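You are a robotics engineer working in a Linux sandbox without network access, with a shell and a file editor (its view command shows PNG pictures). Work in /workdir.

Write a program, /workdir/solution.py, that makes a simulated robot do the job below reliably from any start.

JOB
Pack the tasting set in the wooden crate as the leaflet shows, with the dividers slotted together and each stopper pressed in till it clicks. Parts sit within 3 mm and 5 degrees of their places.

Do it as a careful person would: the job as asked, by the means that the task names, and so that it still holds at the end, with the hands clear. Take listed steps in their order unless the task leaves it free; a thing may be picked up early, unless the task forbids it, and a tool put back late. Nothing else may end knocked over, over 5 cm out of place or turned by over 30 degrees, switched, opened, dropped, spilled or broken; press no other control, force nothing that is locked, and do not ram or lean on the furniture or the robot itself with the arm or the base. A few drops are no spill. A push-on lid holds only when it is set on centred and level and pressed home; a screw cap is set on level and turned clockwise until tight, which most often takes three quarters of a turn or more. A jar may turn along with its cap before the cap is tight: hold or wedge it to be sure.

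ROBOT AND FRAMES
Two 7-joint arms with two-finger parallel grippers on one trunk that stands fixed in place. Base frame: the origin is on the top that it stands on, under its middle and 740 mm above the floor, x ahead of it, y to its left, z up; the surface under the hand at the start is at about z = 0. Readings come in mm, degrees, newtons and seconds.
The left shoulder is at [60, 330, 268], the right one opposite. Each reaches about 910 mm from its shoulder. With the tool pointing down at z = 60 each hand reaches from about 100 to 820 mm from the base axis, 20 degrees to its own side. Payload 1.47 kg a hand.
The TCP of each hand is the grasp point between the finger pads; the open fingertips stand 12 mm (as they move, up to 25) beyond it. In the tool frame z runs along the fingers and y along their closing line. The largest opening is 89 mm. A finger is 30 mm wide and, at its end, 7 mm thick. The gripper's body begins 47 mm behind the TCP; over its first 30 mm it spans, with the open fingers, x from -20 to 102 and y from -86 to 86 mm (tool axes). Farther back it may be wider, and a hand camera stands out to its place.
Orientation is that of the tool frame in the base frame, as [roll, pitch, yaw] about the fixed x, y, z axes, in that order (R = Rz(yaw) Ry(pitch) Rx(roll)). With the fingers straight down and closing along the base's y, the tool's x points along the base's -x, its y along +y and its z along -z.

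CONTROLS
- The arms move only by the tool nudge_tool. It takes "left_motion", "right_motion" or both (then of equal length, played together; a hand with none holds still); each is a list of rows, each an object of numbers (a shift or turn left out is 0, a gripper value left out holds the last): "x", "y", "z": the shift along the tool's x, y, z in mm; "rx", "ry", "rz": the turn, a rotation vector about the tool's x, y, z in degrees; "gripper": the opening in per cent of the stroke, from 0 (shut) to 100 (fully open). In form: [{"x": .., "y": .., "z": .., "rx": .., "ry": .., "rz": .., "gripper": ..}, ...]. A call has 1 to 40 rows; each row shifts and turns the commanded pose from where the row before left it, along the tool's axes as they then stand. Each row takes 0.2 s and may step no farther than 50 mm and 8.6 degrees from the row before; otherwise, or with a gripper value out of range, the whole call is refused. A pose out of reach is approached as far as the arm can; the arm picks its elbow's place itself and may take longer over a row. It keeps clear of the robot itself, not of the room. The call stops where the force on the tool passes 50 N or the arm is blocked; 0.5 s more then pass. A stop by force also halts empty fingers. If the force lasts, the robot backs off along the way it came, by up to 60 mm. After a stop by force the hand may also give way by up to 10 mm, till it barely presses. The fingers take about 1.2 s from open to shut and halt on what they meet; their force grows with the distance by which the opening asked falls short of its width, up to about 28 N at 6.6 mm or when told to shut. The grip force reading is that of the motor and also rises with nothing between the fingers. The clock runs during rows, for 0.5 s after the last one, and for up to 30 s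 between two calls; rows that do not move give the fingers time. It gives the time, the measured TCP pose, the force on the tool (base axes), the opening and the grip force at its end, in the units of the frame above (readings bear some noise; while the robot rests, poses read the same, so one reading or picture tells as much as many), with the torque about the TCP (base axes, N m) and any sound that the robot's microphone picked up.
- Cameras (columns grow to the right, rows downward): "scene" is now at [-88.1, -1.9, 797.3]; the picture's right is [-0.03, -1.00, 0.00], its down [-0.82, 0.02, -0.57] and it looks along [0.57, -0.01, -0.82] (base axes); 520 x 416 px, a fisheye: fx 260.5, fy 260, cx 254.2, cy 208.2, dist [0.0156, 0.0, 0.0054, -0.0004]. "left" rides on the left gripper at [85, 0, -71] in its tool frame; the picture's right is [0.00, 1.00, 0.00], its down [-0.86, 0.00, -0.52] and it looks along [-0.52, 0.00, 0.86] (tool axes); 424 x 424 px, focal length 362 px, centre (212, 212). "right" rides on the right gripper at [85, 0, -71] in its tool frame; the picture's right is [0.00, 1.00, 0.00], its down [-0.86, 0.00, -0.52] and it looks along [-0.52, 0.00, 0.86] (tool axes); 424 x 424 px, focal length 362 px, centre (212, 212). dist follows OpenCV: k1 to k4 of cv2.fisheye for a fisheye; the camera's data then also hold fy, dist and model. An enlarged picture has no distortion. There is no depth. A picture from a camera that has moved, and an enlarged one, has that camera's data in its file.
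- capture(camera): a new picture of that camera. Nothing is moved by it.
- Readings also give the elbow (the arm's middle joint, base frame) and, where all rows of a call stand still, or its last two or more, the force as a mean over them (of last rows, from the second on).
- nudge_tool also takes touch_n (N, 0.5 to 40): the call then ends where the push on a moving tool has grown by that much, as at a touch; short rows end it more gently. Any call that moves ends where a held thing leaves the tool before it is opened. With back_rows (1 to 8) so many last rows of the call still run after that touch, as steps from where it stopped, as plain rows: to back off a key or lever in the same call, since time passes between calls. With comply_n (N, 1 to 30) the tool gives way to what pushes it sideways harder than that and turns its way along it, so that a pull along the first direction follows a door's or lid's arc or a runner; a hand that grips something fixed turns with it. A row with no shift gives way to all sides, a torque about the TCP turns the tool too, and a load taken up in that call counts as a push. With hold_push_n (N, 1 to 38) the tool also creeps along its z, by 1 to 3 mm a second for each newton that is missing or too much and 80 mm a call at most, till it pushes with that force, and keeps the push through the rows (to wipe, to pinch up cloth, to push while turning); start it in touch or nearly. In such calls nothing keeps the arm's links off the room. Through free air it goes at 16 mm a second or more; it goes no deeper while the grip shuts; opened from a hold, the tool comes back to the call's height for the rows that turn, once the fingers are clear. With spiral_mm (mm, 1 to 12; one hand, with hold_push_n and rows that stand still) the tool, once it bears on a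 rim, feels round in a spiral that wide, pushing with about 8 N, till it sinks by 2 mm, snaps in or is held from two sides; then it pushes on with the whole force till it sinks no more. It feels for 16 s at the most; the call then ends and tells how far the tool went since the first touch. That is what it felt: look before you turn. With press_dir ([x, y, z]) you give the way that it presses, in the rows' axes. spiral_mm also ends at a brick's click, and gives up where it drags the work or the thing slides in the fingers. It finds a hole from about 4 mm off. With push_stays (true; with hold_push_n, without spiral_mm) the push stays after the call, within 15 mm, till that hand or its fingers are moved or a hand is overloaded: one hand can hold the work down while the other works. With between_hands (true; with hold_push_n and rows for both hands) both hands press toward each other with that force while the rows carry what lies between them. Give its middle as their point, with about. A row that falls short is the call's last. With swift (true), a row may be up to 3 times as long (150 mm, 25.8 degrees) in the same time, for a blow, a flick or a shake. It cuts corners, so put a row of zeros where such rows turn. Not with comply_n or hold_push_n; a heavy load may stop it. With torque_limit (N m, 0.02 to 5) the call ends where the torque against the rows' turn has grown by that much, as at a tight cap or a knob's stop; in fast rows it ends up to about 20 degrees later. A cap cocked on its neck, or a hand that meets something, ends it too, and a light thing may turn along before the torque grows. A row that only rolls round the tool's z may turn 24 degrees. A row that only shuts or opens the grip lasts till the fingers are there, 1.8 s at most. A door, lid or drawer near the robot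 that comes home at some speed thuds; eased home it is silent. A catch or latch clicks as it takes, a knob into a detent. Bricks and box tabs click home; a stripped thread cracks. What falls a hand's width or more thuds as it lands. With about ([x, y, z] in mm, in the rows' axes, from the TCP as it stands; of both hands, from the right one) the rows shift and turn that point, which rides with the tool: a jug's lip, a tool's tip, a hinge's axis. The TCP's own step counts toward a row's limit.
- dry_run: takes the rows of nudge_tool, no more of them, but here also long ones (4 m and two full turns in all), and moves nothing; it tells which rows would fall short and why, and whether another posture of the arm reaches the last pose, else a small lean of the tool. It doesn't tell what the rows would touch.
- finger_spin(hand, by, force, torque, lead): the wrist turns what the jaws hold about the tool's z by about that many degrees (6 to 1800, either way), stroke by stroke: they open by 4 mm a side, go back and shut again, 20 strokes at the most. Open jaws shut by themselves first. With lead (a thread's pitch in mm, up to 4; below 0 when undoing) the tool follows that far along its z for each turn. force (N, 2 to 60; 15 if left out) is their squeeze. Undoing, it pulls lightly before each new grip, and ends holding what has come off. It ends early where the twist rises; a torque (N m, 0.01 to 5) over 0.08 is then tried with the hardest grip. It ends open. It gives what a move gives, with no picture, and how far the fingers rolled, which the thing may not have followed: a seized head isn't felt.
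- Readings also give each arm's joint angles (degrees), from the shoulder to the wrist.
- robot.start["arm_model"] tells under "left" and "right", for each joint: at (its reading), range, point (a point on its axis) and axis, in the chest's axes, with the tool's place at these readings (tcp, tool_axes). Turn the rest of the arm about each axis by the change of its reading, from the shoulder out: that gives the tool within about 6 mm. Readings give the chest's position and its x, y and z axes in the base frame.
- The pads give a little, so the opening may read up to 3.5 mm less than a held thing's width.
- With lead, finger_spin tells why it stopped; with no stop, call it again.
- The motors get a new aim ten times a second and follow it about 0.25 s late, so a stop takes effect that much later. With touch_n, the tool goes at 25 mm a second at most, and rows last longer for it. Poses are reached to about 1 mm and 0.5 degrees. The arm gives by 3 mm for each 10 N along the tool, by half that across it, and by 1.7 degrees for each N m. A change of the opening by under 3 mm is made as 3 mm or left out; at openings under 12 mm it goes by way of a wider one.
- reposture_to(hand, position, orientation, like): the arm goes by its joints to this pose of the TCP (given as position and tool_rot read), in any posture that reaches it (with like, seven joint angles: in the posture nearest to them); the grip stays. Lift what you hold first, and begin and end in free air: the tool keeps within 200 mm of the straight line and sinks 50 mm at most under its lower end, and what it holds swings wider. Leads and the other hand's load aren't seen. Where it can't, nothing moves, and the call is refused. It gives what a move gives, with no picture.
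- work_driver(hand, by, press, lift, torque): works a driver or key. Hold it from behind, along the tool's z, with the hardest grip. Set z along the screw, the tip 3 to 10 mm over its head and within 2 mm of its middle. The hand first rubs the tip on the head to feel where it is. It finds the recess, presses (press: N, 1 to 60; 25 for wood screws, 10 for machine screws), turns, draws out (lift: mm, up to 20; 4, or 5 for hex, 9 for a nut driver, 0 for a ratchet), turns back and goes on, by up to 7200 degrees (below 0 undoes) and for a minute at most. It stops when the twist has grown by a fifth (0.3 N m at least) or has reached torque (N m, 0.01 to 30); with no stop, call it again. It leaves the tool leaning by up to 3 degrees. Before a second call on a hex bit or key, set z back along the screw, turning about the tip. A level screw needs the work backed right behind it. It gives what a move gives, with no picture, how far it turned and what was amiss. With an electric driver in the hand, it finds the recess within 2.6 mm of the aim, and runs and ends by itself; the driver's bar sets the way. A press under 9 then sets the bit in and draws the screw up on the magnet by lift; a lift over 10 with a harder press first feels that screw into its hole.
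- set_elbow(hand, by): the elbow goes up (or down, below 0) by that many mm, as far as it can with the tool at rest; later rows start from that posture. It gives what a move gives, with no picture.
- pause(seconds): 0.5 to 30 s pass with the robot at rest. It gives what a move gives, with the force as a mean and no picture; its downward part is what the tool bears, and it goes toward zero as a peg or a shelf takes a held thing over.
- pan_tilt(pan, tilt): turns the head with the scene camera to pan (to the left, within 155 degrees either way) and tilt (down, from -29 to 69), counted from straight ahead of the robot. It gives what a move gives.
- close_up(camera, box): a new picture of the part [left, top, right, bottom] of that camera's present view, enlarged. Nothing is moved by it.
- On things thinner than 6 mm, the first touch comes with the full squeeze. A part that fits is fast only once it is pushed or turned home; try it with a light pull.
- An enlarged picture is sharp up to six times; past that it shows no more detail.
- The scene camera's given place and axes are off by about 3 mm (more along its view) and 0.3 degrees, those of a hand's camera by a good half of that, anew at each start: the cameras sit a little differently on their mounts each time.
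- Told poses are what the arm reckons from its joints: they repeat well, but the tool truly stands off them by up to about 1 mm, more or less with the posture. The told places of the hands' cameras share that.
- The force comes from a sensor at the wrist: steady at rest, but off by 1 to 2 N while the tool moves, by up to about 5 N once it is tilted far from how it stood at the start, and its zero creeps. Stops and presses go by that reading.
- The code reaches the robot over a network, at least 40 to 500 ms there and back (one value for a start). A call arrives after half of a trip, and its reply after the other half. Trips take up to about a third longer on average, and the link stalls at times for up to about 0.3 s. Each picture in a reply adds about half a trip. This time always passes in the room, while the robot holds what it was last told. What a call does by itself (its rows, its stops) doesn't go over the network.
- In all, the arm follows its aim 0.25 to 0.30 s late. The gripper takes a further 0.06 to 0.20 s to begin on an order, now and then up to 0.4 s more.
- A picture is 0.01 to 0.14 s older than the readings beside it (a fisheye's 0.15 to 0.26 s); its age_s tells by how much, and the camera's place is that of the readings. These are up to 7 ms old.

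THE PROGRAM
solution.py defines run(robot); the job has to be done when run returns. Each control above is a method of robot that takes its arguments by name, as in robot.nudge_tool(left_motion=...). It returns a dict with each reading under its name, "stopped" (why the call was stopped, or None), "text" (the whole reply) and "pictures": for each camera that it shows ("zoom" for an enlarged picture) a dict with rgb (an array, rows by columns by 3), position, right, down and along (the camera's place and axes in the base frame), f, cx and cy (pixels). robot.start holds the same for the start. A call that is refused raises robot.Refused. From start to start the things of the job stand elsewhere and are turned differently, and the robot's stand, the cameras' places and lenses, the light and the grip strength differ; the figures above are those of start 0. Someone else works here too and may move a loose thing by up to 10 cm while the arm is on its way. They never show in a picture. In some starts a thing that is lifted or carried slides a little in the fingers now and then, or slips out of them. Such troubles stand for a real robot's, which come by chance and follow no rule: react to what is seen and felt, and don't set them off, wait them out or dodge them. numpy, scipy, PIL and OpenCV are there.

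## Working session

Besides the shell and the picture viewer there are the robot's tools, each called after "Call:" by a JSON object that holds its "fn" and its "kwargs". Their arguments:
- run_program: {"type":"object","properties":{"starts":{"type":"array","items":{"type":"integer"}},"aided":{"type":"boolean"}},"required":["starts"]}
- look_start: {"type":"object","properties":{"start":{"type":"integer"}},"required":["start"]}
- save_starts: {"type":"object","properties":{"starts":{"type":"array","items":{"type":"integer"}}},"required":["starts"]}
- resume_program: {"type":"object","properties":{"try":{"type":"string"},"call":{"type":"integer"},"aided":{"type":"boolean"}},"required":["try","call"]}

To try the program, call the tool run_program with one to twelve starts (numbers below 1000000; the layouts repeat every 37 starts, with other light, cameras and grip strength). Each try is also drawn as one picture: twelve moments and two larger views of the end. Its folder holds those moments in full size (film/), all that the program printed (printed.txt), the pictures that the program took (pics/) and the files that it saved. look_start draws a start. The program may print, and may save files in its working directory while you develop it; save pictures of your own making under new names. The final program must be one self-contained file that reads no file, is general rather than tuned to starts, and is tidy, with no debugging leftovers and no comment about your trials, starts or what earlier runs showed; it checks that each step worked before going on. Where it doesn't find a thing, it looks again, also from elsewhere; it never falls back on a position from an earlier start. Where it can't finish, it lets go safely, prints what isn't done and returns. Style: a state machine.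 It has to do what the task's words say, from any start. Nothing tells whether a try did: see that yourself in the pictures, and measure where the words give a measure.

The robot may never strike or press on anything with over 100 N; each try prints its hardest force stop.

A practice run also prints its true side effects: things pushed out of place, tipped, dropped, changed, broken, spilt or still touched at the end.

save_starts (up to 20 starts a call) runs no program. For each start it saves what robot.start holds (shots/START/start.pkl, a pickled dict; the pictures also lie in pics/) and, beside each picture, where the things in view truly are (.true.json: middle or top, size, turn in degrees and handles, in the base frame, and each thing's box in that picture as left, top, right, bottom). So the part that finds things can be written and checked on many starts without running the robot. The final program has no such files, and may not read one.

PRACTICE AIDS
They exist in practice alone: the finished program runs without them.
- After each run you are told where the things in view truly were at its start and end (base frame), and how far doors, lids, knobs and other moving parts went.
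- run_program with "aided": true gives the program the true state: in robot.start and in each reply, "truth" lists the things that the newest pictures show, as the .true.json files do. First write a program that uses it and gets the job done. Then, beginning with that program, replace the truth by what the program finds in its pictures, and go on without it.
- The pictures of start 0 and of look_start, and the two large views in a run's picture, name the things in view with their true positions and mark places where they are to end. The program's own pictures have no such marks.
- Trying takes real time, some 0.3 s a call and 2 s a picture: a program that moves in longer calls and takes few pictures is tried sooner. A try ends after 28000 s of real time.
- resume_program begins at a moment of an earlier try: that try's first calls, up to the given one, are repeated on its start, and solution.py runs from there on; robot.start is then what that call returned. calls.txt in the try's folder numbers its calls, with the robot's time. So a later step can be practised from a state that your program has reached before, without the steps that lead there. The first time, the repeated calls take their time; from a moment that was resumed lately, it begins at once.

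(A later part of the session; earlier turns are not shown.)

```bash
cd /workdir && cat src/h_plan.py
```

```text
# ---------------------------------------------------------------- planning

BACK_OFF = 70.0         # a thing is looked at, and left, from this far
TRAVEL_HEIGHT = 190.0   # of the tool, with a load that clears all things
LEAN_COST = 12.0        # for each square radian
FLIP_COST = 14.0        # for a posture with the wrist flipped
SLACK = 10.0            # a plan is looked for only if it may save this much
DIVIDER_HANDS, SOLID_HANDS = {"left": 0.0, "right": 16.0}, {"right": 0.0, "left": 8.0}     # what the use of each costs
MEETING = np.array([340.0, 0, 260])     # where one hand passes a divider to the other
GUARDED = balls(np.array([[0, 25, -25], [0, -25, -25]]), 48.0)      # the fingers, as the robot keeps them off its body
READY = {hand: np.radians([25, -25, 0, 120, 0, 85, 0]) for hand in SIDE}

# Where the pads may hold a solid: the height over its foot, the place on the pad (across, back from the tip), a cost.
GRIPS = {GLASS: [(55, 0, 7, 0), (44, 0, 10, 0.5), (30, 0, 10, 1)],
         BOTTLE: [(84, 0, 8, 0), (44, 0, 11, 1.5), (37, 0, 11, 2), (16, 0, 11, 3), (84, 8, 6, 9), (84, -8, 6, 9)],
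         STOPPER: [*((18.5, x, 4, abs(x) / 3) for x in (0, 4, -4, 8, -8)),
                   (21, 0, 4, 6), (16.5, 12, 2.5, 7), (16.5, -12, 2.5, 7)]}
MOST_LEVER = {GLASS: 27.0, BOTTLE: 12.0, STOPPER: 12.0}     # held farther from its middle, it may swing


@dataclass
class Grasp:
    thing: object       # as it lies in the tool frame
    width: float
    opening: float      # the gap with which the fingers come and go
    cost: float = 0.0
    lever: float = 0.0  # from the thing's middle to the pads

    @property
    def edgewise(self):
        return isinstance(self.thing, Divider) and self.width > DIVIDER_HEIGHT / 2

    def tool_poses(self, target, reference):
        """Places and turns of the tool with which the held thing is where the target is."""
        if isinstance(self.thing, Divider):
            own = self.thing.pose.R
        else:
            axis = self.thing.axis
            side = X if abs(axis[1]) > 0.9 else unit(Y - axis[1] * axis)
            own = np.column_stack([np.cross(side, axis), side, axis])
        R = target.frames(reference) @ own.T
        return target.p - R @ self.thing.p, R


@lru_cache(None)
def solid_grasps(shape, colour):
    """The ways to hold a solid across its axis, at every angle to the fingers, that its shape allows."""
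    grasps, heights = [], np.linspace(-shape.half, shape.half, 96)
    for height, across, depth, cost in GRIPS[shape]:
        height -= shape.half
        tip = tip_reach(2 * shape.radius_at(height))
        for angle in np.radians(np.arange(-135, 136, 15)):
            axis = np.array([math.sin(angle), 0, -math.cos(angle)])
            solid = Solid(shape, colour, np.array([across, 0, tip - depth]) - height * axis, axis)
            x, _, z = solid.along(heights).T
            width = 2 * shape.radius_at(heights[(np.abs(x) < 15) & (z < tip) & (z > tip - 43)]).max()
            hand = hand_balls(width)
            room, opening = (solid.distance(hand[:, :3]) - 1.3 * hand[:, 3]).min(), 2 * shape.radius + 8
            if room > -0.6 and width < 2 * shape.radius_at(height) + 4:
                grasps.append(Grasp(solid, width, opening, cost + 0.12 * abs(height * axis[0]), abs(height)))
    return grasps


def drag_grasps(solid):
    """To draw a solid along, any grasp will do, and with less play; a glass may also be held by its two ends."""
    grasps = [replace(grasp, opening=grasp.width + 8) for grasp in solid_grasps(solid.shape, solid.colour)]
    if solid.shape is GLASS:
        length = 2 * GLASS.half
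        for across, end in product((0, 9, -9), (1, -1)):
            held = replace(solid, p=np.array([across, 0, tip_reach(length) - 9]), axis=end * Y)
            grasps.append(Grasp(held, length, length + 10, 12.0))
    return grasps


def divider_grasp(length):
    """At its middle, with the fingertips 21 mm below its top."""
    foot = (tip_reach(DIVIDER_THICKNESS) + DIVIDER_HEIGHT - 21) * Z
    return Grasp(Divider(length, Pose(foot, FINGERS_DOWN)), DIVIDER_THICKNESS, 22.0)


def grasps_at(divider, tips, closing, forward_way, width, opening):
    """The two grasps of a divider that have the fingertips at a point, and close and point along these lines."""
    tools = [Pose(tips - tip_reach(width) * forward_way, np.column_stack([np.cross(y, forward_way), y, forward_way]))
             for y in (closing, -closing)]
    return [Grasp(divider.moved(tool.inverse()), width, opening) for tool in tools]


def spare_grasps(divider):
    """Ways to hold a fallen divider that leave the middle of its top free: across its width, or by a corner."""
    along, normal, up = divider.pose.R.T
    half, square, plumb, grasps = divider.length / 2, -np.sign(normal[2]) * normal, unit(along[2] * along - Z), []
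    for part, aside, end in product((1, 0.5, 0), (52, 66, half - 18, half - 6), (1, -1)):
        z = unit(plumb + part * (square - plumb))
        if (slant := abs(up @ z)) < 0.5:
            width = DIVIDER_HEIGHT * math.sqrt(1 - slant ** 2) + DIVIDER_THICKNESS * slant
            tips = divider.middle + end * aside * along + (DIVIDER_HEIGHT / 2 * slant - 2) * z
            grasps += [replace(grasp, cost=12 * slant + 0.05 * aside)
                       for grasp in grasps_at(divider, tips, np.cross(z, along), z, width, width + 10)]
    for end, side in product((1, -1), repeat=2):
        z, corner = -unit(end * along + side * up), divider.middle + end * half * along + side * DIVIDER_HEIGHT / 2 * up
        grasps += grasps_at(divider, corner + 22 * z, normal, z, DIVIDER_THICKNESS, 22.0)
    return grasps


@dataclass
class Station:
    """A tool pose at which a thing is taken or left, with the way out of it."""
    target: object
    pose: Pose
    way: np.ndarray
    q: np.ndarray       # the arm's posture, backed off
    cost: float

    @property
    def above(self):
        return self.pose.shifted(BACK_OFF * self.way)


@dataclass
class Plan:
    hand: str
    grasp: Grasp
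    pick: Station
    put: Station
    dragged: bool = False
    handed: bool = False    # to the other hand, whose station put then is

    @property
    def cost(self):
        return self.grasp.cost + self.pick.cost + self.put.cost


def carried(balls_, p, R):
    """Where the balls of the tool frame are, for a batch of tool poses."""
    return balls_[:, :3] @ R.swapaxes(-1, -2) + p[..., None, :], balls_[:, 3]


def limb_balls(hand, q, gap):
    """The balls of a whole arm in one posture."""
    return np.vstack([balls(*arm_balls(hand, q)), balls(*carried(hand_balls(gap), *forward(hand, q)[:2]))])


def hands_for(thing):
    """The hands that may take a thing, near their shoulders also with a flipped wrist: a cost, the hand, its flip."""
    plain = [(extra, hand, 0) for hand, extra in (DIVIDER_HANDS if isinstance(thing, Divider) else SOLID_HANDS).items()]
    return plain + [(extra + FLIP_COST, hand, 1)
                    for extra, hand, _ in plain if dist(thing.p[:2], shoulder(hand)[:2]) < 300]


def balls_apart(some, others):
    return (cdist(some[:, :3], others[:, :3]) - some[:, 3:] - others[:, 3]).min()


class Planner:
    def __init__(self, world, arms):
        self.world, self.arms = world, arms
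        self.failed = {hand: [] for hand in SIDE}       # tool poses at which something went wrong

    def arm_room(self, hand, q):
        """The room of an arm in these postures; the robot gives the shoulders a wide berth, the other one most."""
        (p, R), (x, y, _), arm = forward(hand, q)[:2], shoulder(hand), arm_balls(hand, q)
        parts = (-y, 120, arm), (-y, 120, carried(hand_balls(STROKE)[::3], p, R)), (y, 64, carried(GUARDED, p, R))
        apart = [(post_distance(x, side, radius, 620, centres) - radii).min(-1)
                 for side, radius, (centres, radii) in parts]
        return np.minimum.reduce([self.world.clearance(*arm), *apart])

    def arm_cost(self, hand, q, short):
        """What postures cost; endless where they fall short, lie at a limit or touch something."""
        margin = np.degrees(joint_margin(q))
        room = self.arm_room(hand, q)
        stretch = (rad(25) - q[..., 3]).clip(0) + (rad(15) - np.abs(q[..., 5])).clip(0)
        swing = np.abs(q - self.arms.joints(hand)).max(-1)
        cost = 0.3 * (20 - margin).clip(0) + 0.3 * (AMPLE - room) + 20 * stretch + 0.7 * swing
        return np.where((short < 1) & (margin > 5) & (room > 0), cost, np.inf)

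    def station(self, hand, targets, grasp, without, least=1.5, slanted=False, flip=None):
        """The best station for any of the targets, with at least that much room.

        Its way is upright, or may be slanted with the tool. Unless told otherwise, the wrist stays as it is.
        """
        poses = [grasp.tool_poses(target, self.world.crate.R[:, 1]) for target in targets]
        p, R = (np.concatenate(part) for part in zip(*poses))
        index = np.repeat(np.arange(len(targets)), len(poses[0][0]))
        opened = hand_balls(grasp.opening)
        keep = R[:, 2, 2] < 0.04
        p, R, index = p[keep], R[keep], index[keep]
        room = self.world.clearance(*carried(np.vstack([opened, finger_balls(grasp.width)]), p, R), without)
        if not (room > least).any():
            return None
        p, R, index, room = (part[room > least] for part in (p, R, index, room))
        flip = flip_of(self.arms.joints(hand)) if flip is None else flip
        q, short = posture(hand, p, R, flip)
        lean = np.arccos(-R[:, 2, 2].clip(-1, 1))
        cost = np.where(flip_of(q) == flip, self.arm_cost(hand, q, short) + LEAN_COST * lean ** 2, np.inf)
        cost += 3 * (np.linalg.norm(R - self.arms.tool(hand).R, axis=(1, 2)) > 0.2)
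        for pose in self.failed[hand]:
            cost += 20 * (np.linalg.norm(p - pose.p, axis=1) < 25) * (np.linalg.norm(R - pose.R, axis=(1, 2)) < 0.5)
        order = np.argsort(cost + 1.2 * (8 - room).clip(0))[:min(10, np.isfinite(cost).sum())]
        options = [(i, Z, 0.0) for i in order]
        options += [(i, -R[i, :, 2], 2.0) for i in order if slanted and 0.2 < lean[i] < 1.1]
        if not options:
            return None
        order, way, extra = (np.array(part) for part in zip(*options))
        p, R, room = p[order], R[order], room[order]
        load = balls(grasp.thing.skin()[::3])
        for back in (8, 18, 32, 50, BACK_OFF):
            own = grasp.thing.distance(opened[:, :3] + back * way[:, None] @ R) - opened[:, 3]
            others = self.world.clearance(*carried(opened, p + back * way, R), without)
            room = np.minimum.reduce([room, others, 4 * own.min(1) - 3])
            if back > 30:
                room = np.minimum(room, 4 + self.world.room(*carried(load, p + back * way, R), without).min(1))
        q, short = follow(hand, q[order], p + BACK_OFF * way, R, 2)
        extra = extra + 20 * (follow(hand, q, p + (TRAVEL_HEIGHT - p[:, 2:]).clip(0) * Z, R, 3)[1] > 1)
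        cost = np.where((room > least) & (short < 1) & (flip_of(q) == flip),
                        cost[order] + extra + 1.2 * (8 - room).clip(0), np.inf)
        i = cost.argmin()
        return Station(targets[index[order[i]]], Pose(p[i], R[i]), way[i], q[i], cost[i]) if cost[i] < 70 else None

    def press_station(self, hand, top):
        """A station at which the shut fingertips are at this point."""
        spot = Solid(STOPPER, "", top - STOPPER.half * Z, Z)
        tips = Solid(STOPPER, "", (tip_reach(0) + STOPPER.half) * Z, -Z)
        grasp = Grasp(tips, 0.0, 32.0)
        return self.station(hand, [spot], grasp, spot, -20.0) or self.station(hand, [spot], grasp, spot, -20.0, flip=0)

    def plan(self, hand, flip, thing, goals, limit):
        """The best way, below a cost limit, to bring a thing to one of the goals, which all have the same tilt."""
        if isinstance(thing, Divider):
            options = [(0.0, divider_grasp(thing.length))]
        else:
            tilts = np.array([thing.tilt, goals[0].tilt])
            options = [(grasp.cost + LEAN_COST * ((math.acos(-grasp.thing.axis[2]) - tilts) ** 2).sum(), grasp)
                       for grasp in solid_grasps(thing.shape, thing.colour)
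                       if grasp.lever * np.sin(tilts).max() < MOST_LEVER[thing.shape]]
        best = None
        for bound, grasp in sorted(options, key=lambda option: option[0]):
            if bound + SLACK > limit:
                break
            pick = self.station(hand, [thing], grasp, thing, slanted=True, flip=flip)
            put = pick and grasp.cost + pick.cost < limit and self.station(hand, goals, grasp, thing, flip=flip)
            if put and Plan(hand, grasp, pick, put).cost < limit:
                best = Plan(hand, grasp, pick, put)
                limit = best.cost
        return best

    def best_plan(self, thing, stages):
        """The best plan for any of the stages: sets of goals, each with the cost of what is then left to do."""
        best, least = None, 100.0
        for later, goals in stages:
            for extra, hand, flip in hands_for(thing):
                plan = self.plan(hand, flip, thing, goals, least - later - extra)
                if plan:
                    best, least = plan, plan.cost + later + extra
        return best

    def drag_plan(self, solid):
        """The best way to draw a solid along the table, out of a tight place."""
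        world, plans = self.world, []
        shifts = np.concatenate([length * heading(np.radians(np.arange(0, 360, 30))) for length in (50, 90)])
        ways = shifts[:, None] * np.linspace(0.15, 1, 6)[:, None]
        skin = solid.skin() + ways[:, :, None]
        space = np.minimum(world.room(skin, 0.0, solid, 70.0), world.wood_distance(skin)).min(-1)
        free = (space.min(1) > 0) & (world.ground(skin).max((1, 2)) <= world.ground(solid.skin()).max())
        for (extra, hand, flip), grasp in product(hands_for(solid), drag_grasps(solid)):
            if pick := self.station(hand, [solid], grasp, solid, slanted=True, flip=flip):
                R = np.tile(pick.pose.R, (len(shifts), 1, 1))
                swept = carried(hand_balls(grasp.opening), pick.pose.p + ways, R[:, None])
                room = world.clearance(*swept, solid).min(1)
                q, short = follow(hand, np.tile(pick.q, (len(shifts), 1)), pick.above.p + shifts, R, 3)
                cost = np.where(free & (room > 1), extra + self.arm_cost(hand, q, short) - 0.4 * space[:, -1], np.inf)
                i = cost.argmin()
                dragged = replace(solid, p=solid.p + shifts[i])
                put = Station(dragged, pick.pose.shifted(shifts[i]), pick.way, q[i], cost[i])
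                plans += [Plan(hand, grasp, pick, put, dragged=True)] * int(cost[i] < np.inf)
        return min(plans, key=lambda plan: plan.cost, default=None)

    def meeting(self, giver, flip, grasp):
        """Stations in the air, if any, at which a held divider is given and taken, with both hands leaning alike."""
        hands, grasps = (giver, OTHER[giver]), (grasp, divider_grasp(grasp.thing.length))
        give, take = (each.thing.pose.inverse() for each in grasps)
        R = about_z(np.radians(np.arange(0, 360, 20))) @ between(unit(give.R[:, 2] + take.R[:, 2]), -Z)
        p, options = MEETING - DIVIDER_HEIGHT / 2 * R[:, :, 2], []
        dividers = [Divider(grasp.thing.length, pose) for pose in map(Pose, p, R)]
        for tools in ((give, take), (give, flat_pose(0, 0, 0, math.pi) @ take)):
            stations = []
            for hand, tool in zip(hands, tools):
                at, axes = p + R @ tool.p, R @ tool.R
                ways, (q, short) = -2.2 * axes[:, :, 2], posture(hand, at, axes, flip * (hand == giver))
                back, also_short = follow(hand, q, at + BACK_OFF * ways, axes, 4)
                costs = self.arm_cost(hand, q, short) + self.arm_cost(hand, back, also_short)
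                stations.append([*map(Station, dividers, map(Pose, at, axes), ways, q, costs)])
            for pair in zip(*stations):
                limbs = (limb_balls(hand, station.q, each.opening) for hand, station, each in zip(hands, pair, grasps))
                if (cost := pair[0].cost + pair[1].cost) < np.inf and (room := balls_apart(*limbs)) > 6:
                    options.append((cost - 0.5 * min(room, 30), pair))
        return min(options, key=lambda option: option[0], default=(0, None))[1]

    def rescue_plan(self, divider, goal):
        """The best way to take a fallen divider anyhow, so that the other hand can take it over and seat it."""
        plans = []
        for extra, hand, flip in hands_for(divider):
            if put := self.station(OTHER[hand], [goal], divider_grasp(divider.length), divider, flip=0):
                plans += [Plan(hand, replace(grasp, cost=grasp.cost + extra), pick, put, handed=True)
                          for grasp in spare_grasps(divider)
                          if (pick := self.station(hand, [divider], grasp, divider, slanted=True, flip=flip))]
        plans.sort(key=lambda plan: plan.cost)
        return next((plan for plan in plans if self.meeting(plan.hand, flip_of(plan.pick.q), plan.grasp)), None)

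    def push_plan(self, divider, goal):
        """The best way to push a fallen divider lengthwise with shut fingers, till it can be taken."""
        world, plans = self.world, []
        for end, aside, length, (twist, behind) in product((1, -1), (0, 8, -8), (34, 70), ((90, 20), (0, 11))):
            way = unit(-end * divider.pose.R[:, 0] * [1, 1, 0])
            edge = divider.middle + end * divider.length / 2 * divider.pose.R[:, 0]
            tips = edge - behind * way + aside * np.cross(Z, way)
            tips[2] = max(tips[2] - 6, world.ground(tips[None], False)[0] + 2)
            pushed = divider.moved(Pose(length * way, np.eye(3)))
            shifts = np.linspace(0.2, 1, 5)[:, None] * (length + 4) * way
            if world.wood_distance(pushed.skin()).min() < min(0, world.wood_distance(divider.skin()).min()) - 1:
                continue
            grasps = grasps_at(divider, tips, about_z(rad(twist)) @ way, -Z, 0.0, 0.0)
            for (extra, hand, flip), grasp in product(hands_for(divider), grasps):
                pick = self.station(hand, [divider], grasp, divider, flip=flip)
                swept = pick and carried(hand_balls(0), pick.pose.p + shifts, pick.pose.R)
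                if pick and world.clearance(*swept, divider).min() > 1:
                    cost = extra + 0.2 * length + 0.3 * abs(aside)
                    put = Station(pushed, pick.pose.shifted(shifts[-1]), Z, pick.q, cost)
                    plans.append(Plan(hand, grasp, pick, put))
        plans.sort(key=lambda plan: plan.cost)
        later = Planner(copy(world), self.arms)
        later.world.dividers = [other for other in world.dividers if other is not divider]
        return next((plan for plan in plans[:8] if later.rescue_plan(plan.put.target, goal)), None)

    def shift_plan(self, thing, goal):
        """A way to shift a thing that can't be lifted where it lies, if there is one."""
        if isinstance(thing, Solid):
            return self.drag_plan(thing)
        return self.push_plan(thing, goal) if thing.fallen else None

    def resting_goals(self, solid, shun=None):
        """Stages on the table: standing, and lying or a little above that."""
        spots = self.world.spots(solid, 5, shun) if isinstance(solid, Solid) else []
        if not spots:
            return []
        height, rise = solid.shape.stances[1]
        axes = math.cos(rise) * heading(np.radians(np.arange(90, 271, 45))) + math.sin(rise) * Z
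        stages = [(20, [replace(solid, p=spot + (solid.shape.half + 1) * Z, axis=Z) for spot in spots])]
        for drop in (1, 6, 11) if solid.shape is STOPPER else (1,):
            lying = [replace(solid, p=spot + (height + drop) * Z, axis=axis) for spot in spots[:3] for axis in axes]
            stages.append((42 + drop, lying))
        return stages

    def refuge(self, hand, grasp):
        """A station at which to get rid of a held thing on a free spot, if there is one."""
        stages = self.resting_goals(grasp.thing.moved(self.arms.tool(hand)))
        return next(filter(None, (self.station(hand, goals, grasp, None, 0.0) for _, goals in stages)), None)

    def viewpoint(self, hand, point, tried, taken):
        """A tool pose from which the hand's camera sees a point closely, from a side that is still missing."""
        yaws = np.radians(np.arange(0, 360, 20))
        R = np.concatenate([tool_down(yaws, rad(dip) - CAMERA_DIP) for dip in (50, 66)])
        sight = R @ [-math.cos(CAMERA_DIP), 0, math.sin(CAMERA_DIP)]
        p = point - 290 * sight - R @ CAMERA_AT
        q, short = posture(hand, p, R)
        line_of_sight = point - np.arange(50, 200, 12)[:, None] * sight[:, None]
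        hidden = np.minimum(self.world.room(line_of_sight, 0.0), self.world.wood_distance(line_of_sight)).min(1)
        cost = self.arm_cost(hand, q, short) + np.repeat([0, 2], len(yaws)) + (12 - hidden).clip(0)
        cost[self.world.clearance(*carried(hand_balls(STROKE), p, R)) < 12] = np.inf
        for pose in tried:
            apart = np.abs(wrap(np.tile(yaws, 2) - pose.yaw - math.pi))
            cost += np.where(apart < rad(30), np.inf,
                             12 * (rad(110) - apart).clip(0) * any(pose is other for other in taken))
        i = cost.argmin()
        return Pose(p[i], R[i]) if cost[i] < np.inf else None

    def route(self, hand, goal, q_goal, load, floor):
        """Poses that lead to the goal: up, across as low as there is room above the floor, and down."""
        start, q_start = self.arms.tool(hand), self.arms.joints(hand)
        if flip_of(q_start) != flip_of(q_goal):
            return None
        for knots in ([q_goal], [READY[hand], q_goal])[:1 if flip_of(q_goal) else 2]:
            knots.insert(0, written_like(q_start, knots[0]))
            q = np.vstack(knots[:1] + [np.linspace(a, b, 2 + int(np.abs(a - b).max() / rad(4)))[1:]
                                       for a, b in zip(knots, knots[1:])])
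            p, R = forward(hand, q)[:2]
            part = np.linspace(0, 1, len(q))[:, None]
            p += (1 - part) * (start.p - p[0]) + part * (goal.p - p[-1])
            R[0], R[-1], p[:, 2] = start.R, goal.R, np.linspace(start.p[2], goal.p[2], len(q))
            centres, radii = carried(load, p, R)
            ends = self.world.clearance(centres[[0, -1]], radii).min()
            lowest = (p[:, 2] - (centres[..., 2] - radii).min(1)).max() + floor
            levels = lowest + np.array([0, 20, 45, 75, 110, 150, 200, 260])
            for least, level in product((12, min(ends, 12) - 2), levels):
                across = np.column_stack([p[:, :2], p[:, 2].clip(level)])
                legs = [np.linspace(start.p, across[0], 5)[:-1], across, np.linspace(across[-1], goal.p, 5)[1:]]
                path, at = np.vstack(legs), np.r_[[0] * 4, 0:len(q), [-1] * 4]
                room = self.world.clearance(*carried(load, path, R[at]))
                needed = min(ends, 12) - 2 if level < p[[0, -1], 2].max() else least
                if room.min() > min(ends, 8) - 2 and room[4:-4].min() > needed:
                    postures, short = follow(hand, q[at], path, R[at], 3)
                    if short.max() < 3 and self.arm_room(hand, postures).min() > 0:
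                        return [start, *map(Pose, across, R), goal]
        return None
```

```bash
cd /workdir && cat src/j_job.py
```

```text
# ---------------------------------------------------------------- the job

def camera_pose(x, y, z, yaw, dip):
    """The tool pose with the hand's camera at this place, looking that way (in degrees)."""
    R = tool_down(rad(yaw), rad(dip) - CAMERA_DIP)
    return Pose(np.array([x, y, z]) - R @ CAMERA_AT, R)


PARKED = {"left": Pose(np.array([-130.0, 750, 330]), tool_down(rad(30))),
          "right": Pose(np.array([150.0, -760, 350]), tool_down(rad(-150)))}
HEAD_POSES = [(-3, 62), (-15, 55), (12, 68)]
TOURS = [[camera_pose(*row) for row in rows] for rows in (
    [(220, -600, 430, 90, 65), (620, -330, 430, 180, 68), (540, -20, 430, 180, 72), (330, 130, 430, 180, 68),
     (330, -130, 430, 180, 68), (400, -420, 430, 180, 72)],
    [(480, -560, 430, 120, 66), (330, -330, 430, -10, 64), (330, -20, 430, -20, 62), (260, 230, 430, -90, 62),
     (200, -120, 430, -110, 64)])]
SWING_HEIGHT = 290.0    # the arm changes its posture no lower than this
BERTH = 30.0            # is given to the other arm, as a moving hand cuts corners
CRATE_FIT = 0.25        # the score of a crate that is really there
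CENTRED = 1.7           # a solid farther than this from its place is set in again
SEARCH = 1.6 * np.array([0 * X, 0 * X, X, -X, Y, -Y])    # how the aim is varied when a thing doesn't go in
MOST_TROUBLES, MOST_TRIES, MOST_STATES = 25, 24, 1200


class Job:
    """The state machine. Each state is a method that gives the next one."""

    def __init__(self, robot):
        self.robot, self.world, self.arms = robot, World(), Arms(robot)
        self.eyes, self.planner = Eyes(robot, self.arms), Planner(self.world, self.arms)
        self.hand = None        # the one at work; the other is parked
        self.plan = None
        self.place = None       # where in the crate the plan leads, if it does
        self.grasp = None       # how a thing is held, if one is
        self.waiting = None     # and how the other hand holds it, during a hand-over
        self.strays = []        # dividers, where they were lost or found fallen
        self.exit = None        # the pose to back off to, while the fingers are among things
        self.views = []         # of the whole table, from the last survey
        self.tries = Counter()
        self.troubles = 0
        self.reviewed = self.crate_doubted = False

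    def run(self):
        state = self.begin
        for _ in range(MOST_STATES):
            try:
                state = state()
            except Exception as trouble:        # also a call that is refused, or a fit that comes to nothing
                print(f"Trouble in state {state.__name__}: {trouble}")
                self.troubles += 1
                state = self.recover if self.troubles < MOST_TROUBLES else None
            if state is None:
                break
        self.finish()

    # ------------------------------------------------------------ moving

    def load(self, gap=0.0):
        """The balls of the hand at work, at least that far open, and of what it holds."""
        held = [balls(self.grasp.thing.skin()[::2], 1.0)] if self.grasp else []
        return np.vstack([hand_balls(max(self.arms.gap(self.hand), gap)), *held])

    def try_travel(self, pose, q=None, gap=None, floor=None):
        """Go to a pose, over all that is on the table; tells whether there was a way."""
        hand, arms = self.hand, self.arms
        load = self.load(gap or 0)
        if q is None:
            q = posture(hand, pose.p, pose.R)[0]
        if flip_of(q) != flip_of(arms.joints(hand)) and not self.flip_wrist(q, gap):
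            return False
        for attempt in range(2):
            path = (self.planner.route(hand, pose, q, load, floor or self.world.skyline())
                    or self.planner.route(hand, pose, q, load, RIM + 8))
            hindrance = arms.hindrance(hand, path) if path else "no route"
            if not hindrance:
                arms.move(hand, path, 35.0 if self.grasp else 45.0, gap=gap)
                arms.raise_elbow(hand, q)
                arms.reach(hand, pose)
                arms.rest()
                return True
            if attempt or flip_of(q) or "no clear posture" in hindrance:
                return False
            self.straighten()

    def straighten(self):
        """Rise, and take up the plain posture there, unless that means a wide swing close to the shoulder."""
        hand, arms = self.hand, self.arms
        high = arms.tool(hand).at_height(max(arms.tool(hand).p[2], SWING_HEIGHT))
        if arms.hindrance(hand, [high]):
            return
        arms.move(hand, [high])
        q, short = posture(hand, high.p, high.R)
        swing = np.abs(q - arms.joints(hand)).max()
        if short < 1 and rad(5) < swing < rad(200 if dist(high.p[:2], shoulder(hand)[:2]) > 280 else 60):
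            arms.reposture(hand, q)

    def flip_wrist(self, q, gap):
        """Flip the wrist, or flip it back, as that posture has it: high up, and well away from the shoulder."""
        hand, flips = self.hand, (flip_of(self.arms.joints(self.hand)), flip_of(q))
        near = Pose(*forward(hand, q if flip_of(q) else self.arms.joints(hand))[:2])
        x, y, _ = near.p - shoulder(hand)
        outward = heading(np.clip(math.atan2(y, x), -rad(45), rad(45)))
        for twist, (reach, rise) in product((180, 120, 240), ((300, 0), (360, 50))):
            high = Pose(shoulder(hand) + reach * outward, tool_down(near.yaw + rad(twist)))
            high = high.at_height(SWING_HEIGHT + rise)
            (first, short), (second, also_short) = (posture(hand, high.p, high.R, flip) for flip in flips)
            if max(short, also_short) < 1 and (flip_of(first), flip_of(second)) == flips:
                if self.try_travel(high, first, gap) and self.arms.reposture(hand, second):
                    return True
        return False

    def work_free(self):
        """Leave a pose from which no route leads on: upward, if need be aslant and with the tool turned."""
        hand, tool = self.hand, self.arms.tool(self.hand)
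        outward, load = unit((tool.p - shoulder(hand)) * [1, 1, 0]), self.load()
        for rise, aside, twist in product((140, 70, 20), (0, 90, -90, 180), (0, 30, -30)):
            shift = min(rise, SWING_HEIGHT + 50 - tool.p[2]) * Z + 70 * about_z(rad(aside)) @ outward
            goal = Pose(tool.p + shift, about_z(rad(twist)) @ tool.R)
            room = [self.world.clearance(*carried(load, pose.p, pose.R))
                    for pose in map(tool.towards, [goal] * 8, np.linspace(0, 1, 8))]
            if min(room) > min(room[0], 8) - 1 and not self.arms.hindrance(hand, [goal]):
                self.arms.move(hand, [goal], 18.0)
                return

    def travel(self, pose, q=None, gap=None, floor=None):
        if not self.try_travel(pose, q, gap, floor):
            raise Trouble("no way leads there")

    def park(self, floor=None):
        q = posture(self.hand, PARKED[self.hand].p, PARKED[self.hand].R)[0]
        way = PARKED[self.hand], q, None if self.grasp else STROKE, floor
        if not self.try_travel(*way):
            self.work_free()
            self.travel(*way)
        if np.abs(self.arms.joints(self.hand) - q).max() > rad(20):
            self.arms.reposture(self.hand, q)

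    def use(self, hand):
        if self.hand not in (None, hand):
            self.park()
        self.hand = hand

    def approach(self, station, gap=None):
        """Go to a station's backed-off pose; tells whether the arm got there and can go on in. If not, it parks."""
        if (self.try_travel(station.above, station.q, gap)
                and not self.arms.hindrance(self.hand, [station.pose, station.pose.shifted(-8 * Z)])):
            return True
        self.planner.failed[self.hand] += [station.pose] * 2
        self.park()
        return False

    def is_at(self, pose):
        tool = self.arms.tool(self.hand)
        return dist(tool.p, pose.p) < 14 and tool.angle_to(pose) < rad(18)

    def go_in(self, station, pose, touch=5.0):
        """Go from a station's backed-off pose to a pose on its way; tells whether something was felt before."""
        hand, arms = self.hand, self.arms
        arms.reach(hand, station.above)
        self.exit, self.reviewed = station.above, False
        return arms.move(hand, [pose], 10.0, touch) or arms.reach(hand, pose, touch)

    def feel_along(self, way, length, touch):
        """Go that way till something is felt, and ease off; gives how far the tool went."""
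        hand, arms = self.hand, self.arms
        start, unloaded = arms.tool(hand), arms.force(hand)
        if arms.move(hand, [start.shifted(length * way)], 2.0, touch):
            arms.rest()
        gone, push = (arms.tool(hand).p - start.p) @ way, (unloaded - arms.force(hand)) @ way
        if push > 2:
            arms.shift(hand, [(1 - push) / GIVE * way])
        return gone

    def sink_to(self, z, touch):
        """Feel straight down; gives how far above the height z the tool was stopped."""
        height = self.arms.tool(self.hand).p[2] - z
        return height - self.feel_along(-Z, height + 7, touch)

    def lower(self, station, sink, touch=4.0):
        """Go down till something is felt, about sink below a station; gives how far above that it was."""
        z = station.pose.p[2] - sink
        if self.go_in(station, station.pose.shifted(7 * Z), touch):
            return self.arms.tool(self.hand).p[2] - z
        return self.sink_to(z, touch)

    def back_off(self):
        if self.exit is not None:
            self.arms.move(self.hand, [self.exit], 18.0)
            self.arms.reach(self.hand, self.exit)
            self.arms.rest()
            self.exit = None

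    def let_go(self):
        grasp, self.grasp = self.grasp, None
        self.arms.grip(self.hand, max(grasp.opening - 2, 0))
        self.back_off()

    def change_hands(self):
        """Go on with the other hand, while this one stays where it is."""
        hand, arms = self.hand, self.arms
        load = [balls(self.grasp.thing.moved(arms.tool(hand)).skin())] if self.grasp else []
        limb = limb_balls(hand, arms.joints(hand), arms.gap(hand))
        self.world.other_arm = np.vstack([limb, *load]) + [0, 0, 0, BERTH]
        self.hand, self.grasp, self.waiting = OTHER[hand], self.waiting, self.grasp

    # ------------------------------------------------------------ looking

    def shots_from(self, poses):
        shots = [self.eyes.shoot(self.hand) for pose in poses if self.try_travel(pose, gap=STROKE)]
        if not shots:
            raise Trouble("the camera can't be brought there")
        return shots

    def views_around(self, point, half, count):
        """Close views of a point from different sides, one after the other."""
        tried, taken = [], []
        while len(taken) < count and (pose := self.planner.viewpoint(self.hand, point, tried, taken)):
            tried.append(pose)
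            if self.try_travel(pose, gap=STROKE):
                taken.append(pose)
                yield self.eyes.look(self.hand, point, half)

    def close_views(self, solid):
        return list(self.views_around(solid.p, 4 * solid.shape.half, 3))

    def identify(self, views, sure, region=TABLE):
        """Find the solids that are still to be packed, beyond those that are sure."""
        world = self.world
        for view in views:
            view.hide(world.leaflet.out([x * X + up * LEAFLET_UP for x in (-200, 200) for up in (15, LEAFLET_LENGTH)]))
        finder = Finder(views, world.ground, region, [solid for solid in world.loose if solid not in sure])
        for solid in world.contents() + sure:
            finder.explain(solid)
        world.loose = list(sure)
        for colour in (*reversed(COLOURS), "brown"):
            world.loose += finder.find([shape for shape, tint in world.unseen().elements() if tint == colour], colour)

    def find_near(self, solid):
        """Find a solid that was left lying, and may have rolled."""
        count = len(self.world.loose)
        self.identify(self.close_views(solid), self.world.loose, (solid.p[:2] - 100, solid.p[:2] + 100))
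        if len(self.world.loose) == count:
            raise Trouble(f"the {solid} has rolled away")

    def search_cells(self, views, colour):
        """Look for a missing glass in the free cells, where its colour may not show against the wood."""
        world = self.world
        guesses = [Solid(GLASS, colour, world.crate.out(np.append(place.p[:2], CRATE_FLOOR + GLASS.half)), Z)
                   for place in BOTTLE_PLACES + GLASS_PLACES if place not in world.packed]
        fits = [fit_solid(views, guess, 5 * np.eye(3)[:2], [], (1.5, 0.8, 0.7), RIM, samples=250) for guess in guesses
                if all(dist(guess.p[:2], other.p[:2]) > PITCH / 2 for other in world.loose)]
        seen, value = max(fits, key=lambda fit: fit[1], default=(None, 0.0))
        if value > SEEN_FIT:
            world.loose.append(seen)

    def check_free(self, view, point, but=None):
        """Make sure that no unknown glass or bottle stands near a point."""
        finder = Finder([view], self.world.ground, (point[:2] - 90, point[:2] + 90))
        for solid in self.world.loose + self.world.contents() + [but] * (but is not None):
            finder.explain(solid, 6.0)
        for colour in COLOURS:
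            for stranger in finder.next([GLASS, BOTTLE], colour).values():
                if stranger.fit > GOOD_FIT and showing(view, stranger)[0] > 0.6:
                    raise Trouble(f"a {stranger} has been put near by")

    def find_again(self, thing):
        """Fit a thing anew, from the hand that is about to take it."""
        view = self.eyes.look(self.hand)
        if isinstance(thing, Divider) and thing.fallen:
            views = self.world.hide_known_edges([view, self.eyes.look("scene", thing.middle, 170)], thing)
            seen, value = fit_fallen(views, thing, 2 * np.eye(3)[:2], rad(1) * Z[None])
            if value < FALLEN_FIT:
                raise Trouble(f"the fallen {thing} isn't seen where it was")
            return seen
        if isinstance(thing, Divider):
            near, value = fit_divider([view], thing)
            far, far_value = fit_divider([self.eyes.look("scene", thing.p, 170)], thing)
            if max(value, far_value) < DIVIDER_FIT:
                raise Trouble(f"the {thing} isn't seen where it was")
            along = np.median(near.pose.into([thing.p, near.p, far.p])[:, 0])
            return replace(near, pose=near.pose.shifted(along * near.pose.R[:, 0])) if value > DIVIDER_FIT else thing
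        views = [self.eyes.look(self.hand, thing.p, 40)] if thing.shape is STOPPER else [view]
        seen, value = track(views, thing, self.world.ground)
        if value < (SEEN_FIT if dist(seen.p, thing.p) < 3.5 else GOOD_FIT):
            seen, value = track([self.eyes.look("scene", thing.p, 110)], thing, self.world.ground)
            if value < SEEN_FIT or dist(seen.p, thing.p) > 3:
                self.planner.failed[self.hand].append(self.plan.pick.pose)
< truncated lines 290-602 >
...ol(self.hand).into(thing.p) - grasp.thing.p) * [1, 0, 1]
        self.grasp = replace(grasp, thing=grasp.thing.moved(Pose(aside, np.eye(3))),
                             width=grasp.width if self.waiting else gap)

    def hand_over(self):
        """Hold a divider out, and have the other hand take it by its top."""
        arms, eyes, giver = self.arms, self.eyes, self.hand
        meeting = self.planner.meeting(giver, flip_of(arms.joints(giver)), self.grasp)
        if meeting is None:
            raise Trouble("the hands can't meet")
        give, take = meeting
        self.travel(give.pose, give.q)
        self.sight_grasp(None)
        divider, grasp = self.grasp.thing.moved(arms.tool(giver)), divider_grasp(self.grasp.thing.length)
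        self.change_hands()
        if not self.approach(take, grasp.opening):
            raise Trouble("the hands can't meet")
        views = [eyes.look(giver), eyes.look(self.hand), eyes.look("scene", divider.middle, 170)]
        seen, value = fit_fallen(views, divider, 2 * np.eye(3), arms.tool(giver).R.T * [[rad(2)], [rad(3)], [rad(1)]])
        if value < FALLEN_FIT / 3:
            raise Trouble(f"the {divider} isn't seen in the hand")
        pose = seen.pose @ take.target.pose.inverse() @ take.pose
        self.seize(replace(take, target=seen, pose=pose), grasp)
        self.plan = Plan(self.hand, grasp, self.plan.put, self.plan.put)
        self.change_hands()
        self.exit = give.above
        self.let_go()
        self.change_hands()
        return self.withdraw

    def withdraw(self):
        """End a hand-over: one hand leaves after the other, till only the one that holds the divider is at work."""
        self.back_off()
        self.park()
        self.change_hands()
        if self.waiting:
            return self.withdraw
        self.world.other_arm = None
        return self.recover if self.plan.handed or not self.grasp else self.carry

    def put_station(self):
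        goal = self.goal(self.place, self.grasp.thing)[0] if self.place else self.plan.put.target
        station = self.planner.station(self.hand, [goal], self.grasp, None, 0.0)
        if station is None:
            raise Trouble(f"the {self.grasp.thing} can't be put there as it is held")
        aside = about_z(station.pose.yaw) @ SEARCH[self.tries["seat", self.place] % len(SEARCH)]
        return replace(station, pose=station.pose.shifted(aside))

    def carry(self):
        """Bring the held thing over its goal, and make sure of both."""
        thing = self.grasp.thing
        put = self.put_station()
        if not self.approach(put):
            return self.carry
        view = self.eyes.look(self.hand)
        self.sight_grasp(view)
        if self.place is None:
            self.check_free(view, put.target.p, self.grasp.thing.moved(self.arms.tool(self.hand)))
        elif not self.sight_crate(view):
            return self.carry
        elif self.place in self.world.packed:
            self.measure(view, self.place)
        self.plan.put = self.put_station()
        if not self.is_at(self.plan.put.above):
            return self.carry
        if self.place is None:
            return self.set_down
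        if isinstance(thing, Divider):
            return self.seat_divider
        return self.seat_stopper if thing.shape is STOPPER else self.seat_solid

    def seat(self, tolerance, touch, eases=0):
        """Lower the held thing into its place and let go. Where it catches, press a little and give way to the side."""
        hand, arms, put = self.hand, self.arms, self.plan.put
        sink, unloaded = self.goal(self.place, self.grasp.thing)[1], arms.force(hand)
        height = self.lower(put, sink, touch)
        for _ in range(eases):
            if height > tolerance:
                arms.shift(hand, [-4 * Z])
                arms.shift(hand, [((arms.force(hand) - unloaded) / [2.5, 2.5, GIVE]).clip([-2, -2, 0], [2, 2, 4])])
                height = self.sink_to(put.pose.p[2] - sink, touch)
        if height < tolerance:
            self.let_go()
            return True
        self.back_off()
        blocked = height > DIVIDER_HEIGHT + 10
        self.tries["seat", self.place] += not blocked
        if blocked or self.tries["seat", self.place] % len(SEARCH) == 0:
            self.tries["take", self.place, getattr(self.grasp.thing, "shape", None)] += MOST_TRIES // 4
            raise Trouble(f"the {self.grasp.thing} " + ("meets something in its way" if blocked else "doesn't go in"))
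        return False

    def seat_divider(self):
        return self.tamp_divider if self.seat(12, 5.0, 4) else self.carry

    def seat_solid(self):
        if not self.seat(12, 3.0):
            return self.carry
        self.world.packed[self.place] = self.place
        self.tries["seat", self.place] = 0
        self.inspect(self.place)
        return self.choose

    def seat_stopper(self):
        if not self.seat(6, 3.0):
            return self.carry
        self.world.corked.add(self.place)
        return self.choose

    def set_down(self):
        """Leave the held thing on the table, to take it anew."""
        world, put = self.world, self.plan.put
        thing = put.target
        if isinstance(thing, Divider):
            self.lower(put, 0.0)
            self.let_go()
            return self.survey
        drop = thing.lowest - world.ground(thing.p[None])[0]
        early = self.lower(put, drop) > drop + (6 if thing.tilt < rad(10) or thing.shape is STOPPER else 3.5)
        self.tries["land"] = self.tries["land"] + 1 if early else 0
        if self.tries["land"] % 2:
            self.planner.failed[self.hand].append(put.pose)
            raise Trouble(f"the {thing} lands on something")
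        self.let_go()
        if early:       # at a second spot too: it has turned in the fingers
            return self.survey
        thing = replace(thing, p=thing.p - drop * Z)
        if thing.tilt < rad(10):
            world.loose.append(thing)
        else:
            self.find_near(thing)
        return self.choose

    def drag(self):
        """Draw a held solid along the table, bearing a little of its weight."""
        self.sweep(2.0)
        solid = self.grasp.thing.moved(self.arms.tool(self.hand))
        self.let_go()
        self.find_near(solid)
        return self.choose

    def push(self):
        """Push a fallen divider along with shut fingers."""
        pick = self.plan.pick
        self.planner.failed[self.hand].append(pick.pose)
        if self.go_in(pick, pick.pose, 2.5):
            self.arms.shift(self.hand, [2 * Z])
        self.sweep(0.0)
        self.strays.append(self.plan.grasp.thing.moved(self.arms.tool(self.hand)))
        self.back_off()
        return self.find_rack

    def sweep(self, lift):
        """Move the tool along the table as far as the plan says, or till something is felt."""
        arms, plan = self.arms, self.plan
        start = arms.tool(self.hand).shifted(lift * Z)
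        path = [start, start.shifted((plan.put.pose.p - plan.pick.pose.p) * [1, 1, 0])]
        if not arms.hindrance(self.hand, path):
            arms.move(self.hand, path, 8.0, 8.0)
        self.exit = arms.tool(self.hand).shifted(BACK_OFF * plan.pick.way)

    def centre(self):
        """Lift a solid that stands off the middle of its cell just clear of the floor, and shift it."""
        world, arms, place = self.world, self.arms, self.place
        self.tries["centre", place] += 1
        centred = place.moved(world.crate)
        plan = self.plan = self.planner.best_plan(centred, [(0, [centred])])
        if plan is None:
            return self.choose
        self.use(plan.hand)
        if not self.approach(plan.pick, plan.grasp.opening):
            return self.choose
        self.inspect(place)
        solid, centred = world.packed[place].moved(world.crate), place.moved(world.crate)
        picks = (self.planner.station(self.hand, [aim], plan.grasp, solid, 0.0) for aim in (solid, centred))
        plan.pick = next(filter(None, picks), None)
        if self.is_centred(place, 0.7 * CENTRED) or plan.pick is None or not self.is_at(plan.pick.above):
            return self.choose
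        self.seize(replace(plan.pick, target=solid), plan.grasp)
        tool = arms.tool(self.hand)
        goal = tool.shifted(centred.p - tool.out(self.grasp.thing.p)).at_height(tool.p[2])
        arms.move(self.hand, [tool.shifted(4 * Z)], 4.0)
        arms.reach(self.hand, goal.shifted(4 * Z), 4.0)
        self.sink_to(goal.p[2], 3.0)
        self.exit = goal.shifted(BACK_OFF * Z)
        self.let_go()
        self.inspect(place)
        return self.choose

    # ------------------------------------------------------------ states: pressing

    def station_over(self, top):
        station = self.planner.press_station(self.hand, top)
        if station is None:
            raise Trouble("the fingers can't be brought there")
        return station

    def feel_top(self, top, touch):
        """Come down on a point with shut fingers; gives how far above it they were stopped."""
        station = self.station_over(top)
        if not self.is_at(station.above):
            self.travel(station.above, station.q)
        self.arms.grip(self.hand, 0)
        return self.lower(station, 0.0, touch)

    def tamp_divider(self):
        """Press a divider home, and feel that its top is level with the rim."""
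        world = self.world
        self.tries["tamp", self.place] += 1
        top = world.crate.out(self.place.pose.out(DIVIDER_HEIGHT * Z))
        height = self.feel_top(top, 9.0)
        self.back_off()
        if abs(height) > 2.5:
            raise Trouble(f"the {self.place} isn't in its seat")
        world.seated.append(self.place)
        astray = world.missing_lengths() or any(other.fallen for other in world.dividers)
        return self.find_rack if astray else self.choose

    def press_stopper(self):
        """Press in small steps till it clicks, while keeping the fingers from dragging the bottle."""
        world, arms = self.world, self.arms
        self.tries["press", self.place] += 1
        self.use(self.hand or "right")
        stopper = stopper_on(world.packed[self.place].moved(world.crate))
        station = self.station_over(stopper.along(STOPPER.half))
        self.travel(station.above, station.q, 40.0)
        self.inspect(self.place)
        stopper, unloaded = stopper_on(world.packed[self.place].moved(world.crate)), arms.force(self.hand)
        height = self.feel_top(stopper.along(STOPPER.half), 3.0)
        if height > 7:
            return self.find_askew
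        if height < -4:
            world.corked.remove(self.place)
            raise Trouble("the stopper isn't on its bottle")
        shifts, clicked = [], False
        while not clicked and (push := arms.force(self.hand) - unloaded)[2] < 36 and len(shifts) < 16:
            shifts.append((push / 3).clip(-1, 1) * [1, 1, 0] - 2.5 * Z)
            arms.shift(self.hand, shifts[-1:])
            clicked = "snap" in arms.readings["text"] or "click" in arms.readings["text"]
        arms.shift(self.hand, [-shift for shift in reversed(shifts)])
        self.back_off()
        if clicked:
            world.pressed.add(self.place)
        self.arms.grip(self.hand, 40.0)
        self.inspect(self.place)
        return self.choose

    def find_askew(self):
        """Find how a stopper lies that is on its bottle but not in the neck, to take it anew."""
        world = self.world
        self.back_off()
        mouth = world.packed[self.place].moved(world.crate).along(BOTTLE.half - 2)
        views = list(self.views_around(mouth + STOPPER.half * Z, 4 * STOPPER.half, 3))
        finder = Finder(views, lambda points, upright=True: np.full(points.shape[:-1], mouth[2]),
                        (mouth[:2] - 25, mouth[:2] + 25))
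        world.corked.remove(self.place)
        world.loose += finder.find([STOPPER], "brown")
        return self.choose

    # ------------------------------------------------------------ states: ending and recovering

    def review(self):
        """Look the crate over from several sides."""
        world = self.world
        self.use("right")
        views = []
        for view in self.views_around(world.crate.p + CRATE_HEIGHT * Z, 160, 3):
            self.sight_crate(view)
            view.pose = world.crate.inverse() @ view.pose
            views.append(view)
        if not views:
            raise Trouble("the camera can't be brought to the crate")
        for view in views:
            view.pose = world.crate @ view.pose
        for place in list(world.packed):
            if seen := self.sight_packed(views, place):
                world.packed[place] = seen
            elif place not in world.corked:
                del world.packed[place]
        self.reviewed = True
        self.tries["review"] += 1
        return self.survey if world.unseen() and self.tries["review"] < 3 else self.choose

    def recover(self):
        """Get the fingers out, put down what they still hold, and look at everything anew."""
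        arms = self.arms
        arms.rest()
        if self.grasp and isinstance(self.grasp.thing, Divider):
            self.strays.append(self.grasp.thing.moved(arms.tool(self.hand)))
        if self.grasp and arms.gap(self.hand) < 0.5 * self.grasp.width:
            self.grasp = None
        if self.world.other_arm is not None:
            return self.withdraw
        self.back_off()
        if self.grasp is None:
            return self.survey
        self.place = None
        for station in (self.planner.refuge(self.hand, self.grasp), self.plan.pick):
            if station and self.try_travel(station.above, station.q):
                self.plan.put = station
                return self.set_down
        self.work_free()
        raise Trouble(f"the {self.grasp.thing} can't be put down")

    def finish(self):
        world = self.world
        try:
            while world.other_arm is not None:
                self.withdraw()
            if self.grasp:
                self.travel(self.plan.pick.above, self.plan.pick.q)
                self.lower(self.plan.pick, 0.0)
                self.let_go()
            self.back_off()
            self.use(None)
        except (Trouble, self.robot.Refused) as trouble:
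            print(f"The hand could not be cleared: {trouble}")
        undone = ([f"{seat} not seated" for seat in DIVIDER_SEATS if seat not in world.seated]
                  + [f"{place} not packed" for place in BOTTLE_PLACES + GLASS_PLACES if place not in world.packed]
                  + [f"{place} not centred" for place, solid in world.packed.items() if dist(solid.p, place.p) > 3]
                  + [f"stopper of the {place} not clicked in" for place in BOTTLE_PLACES if place not in world.pressed])
        print("Not done: " + ", ".join(undone) if undone else "The tasting set is packed.")


def run(robot):
    Job(robot).run()
```

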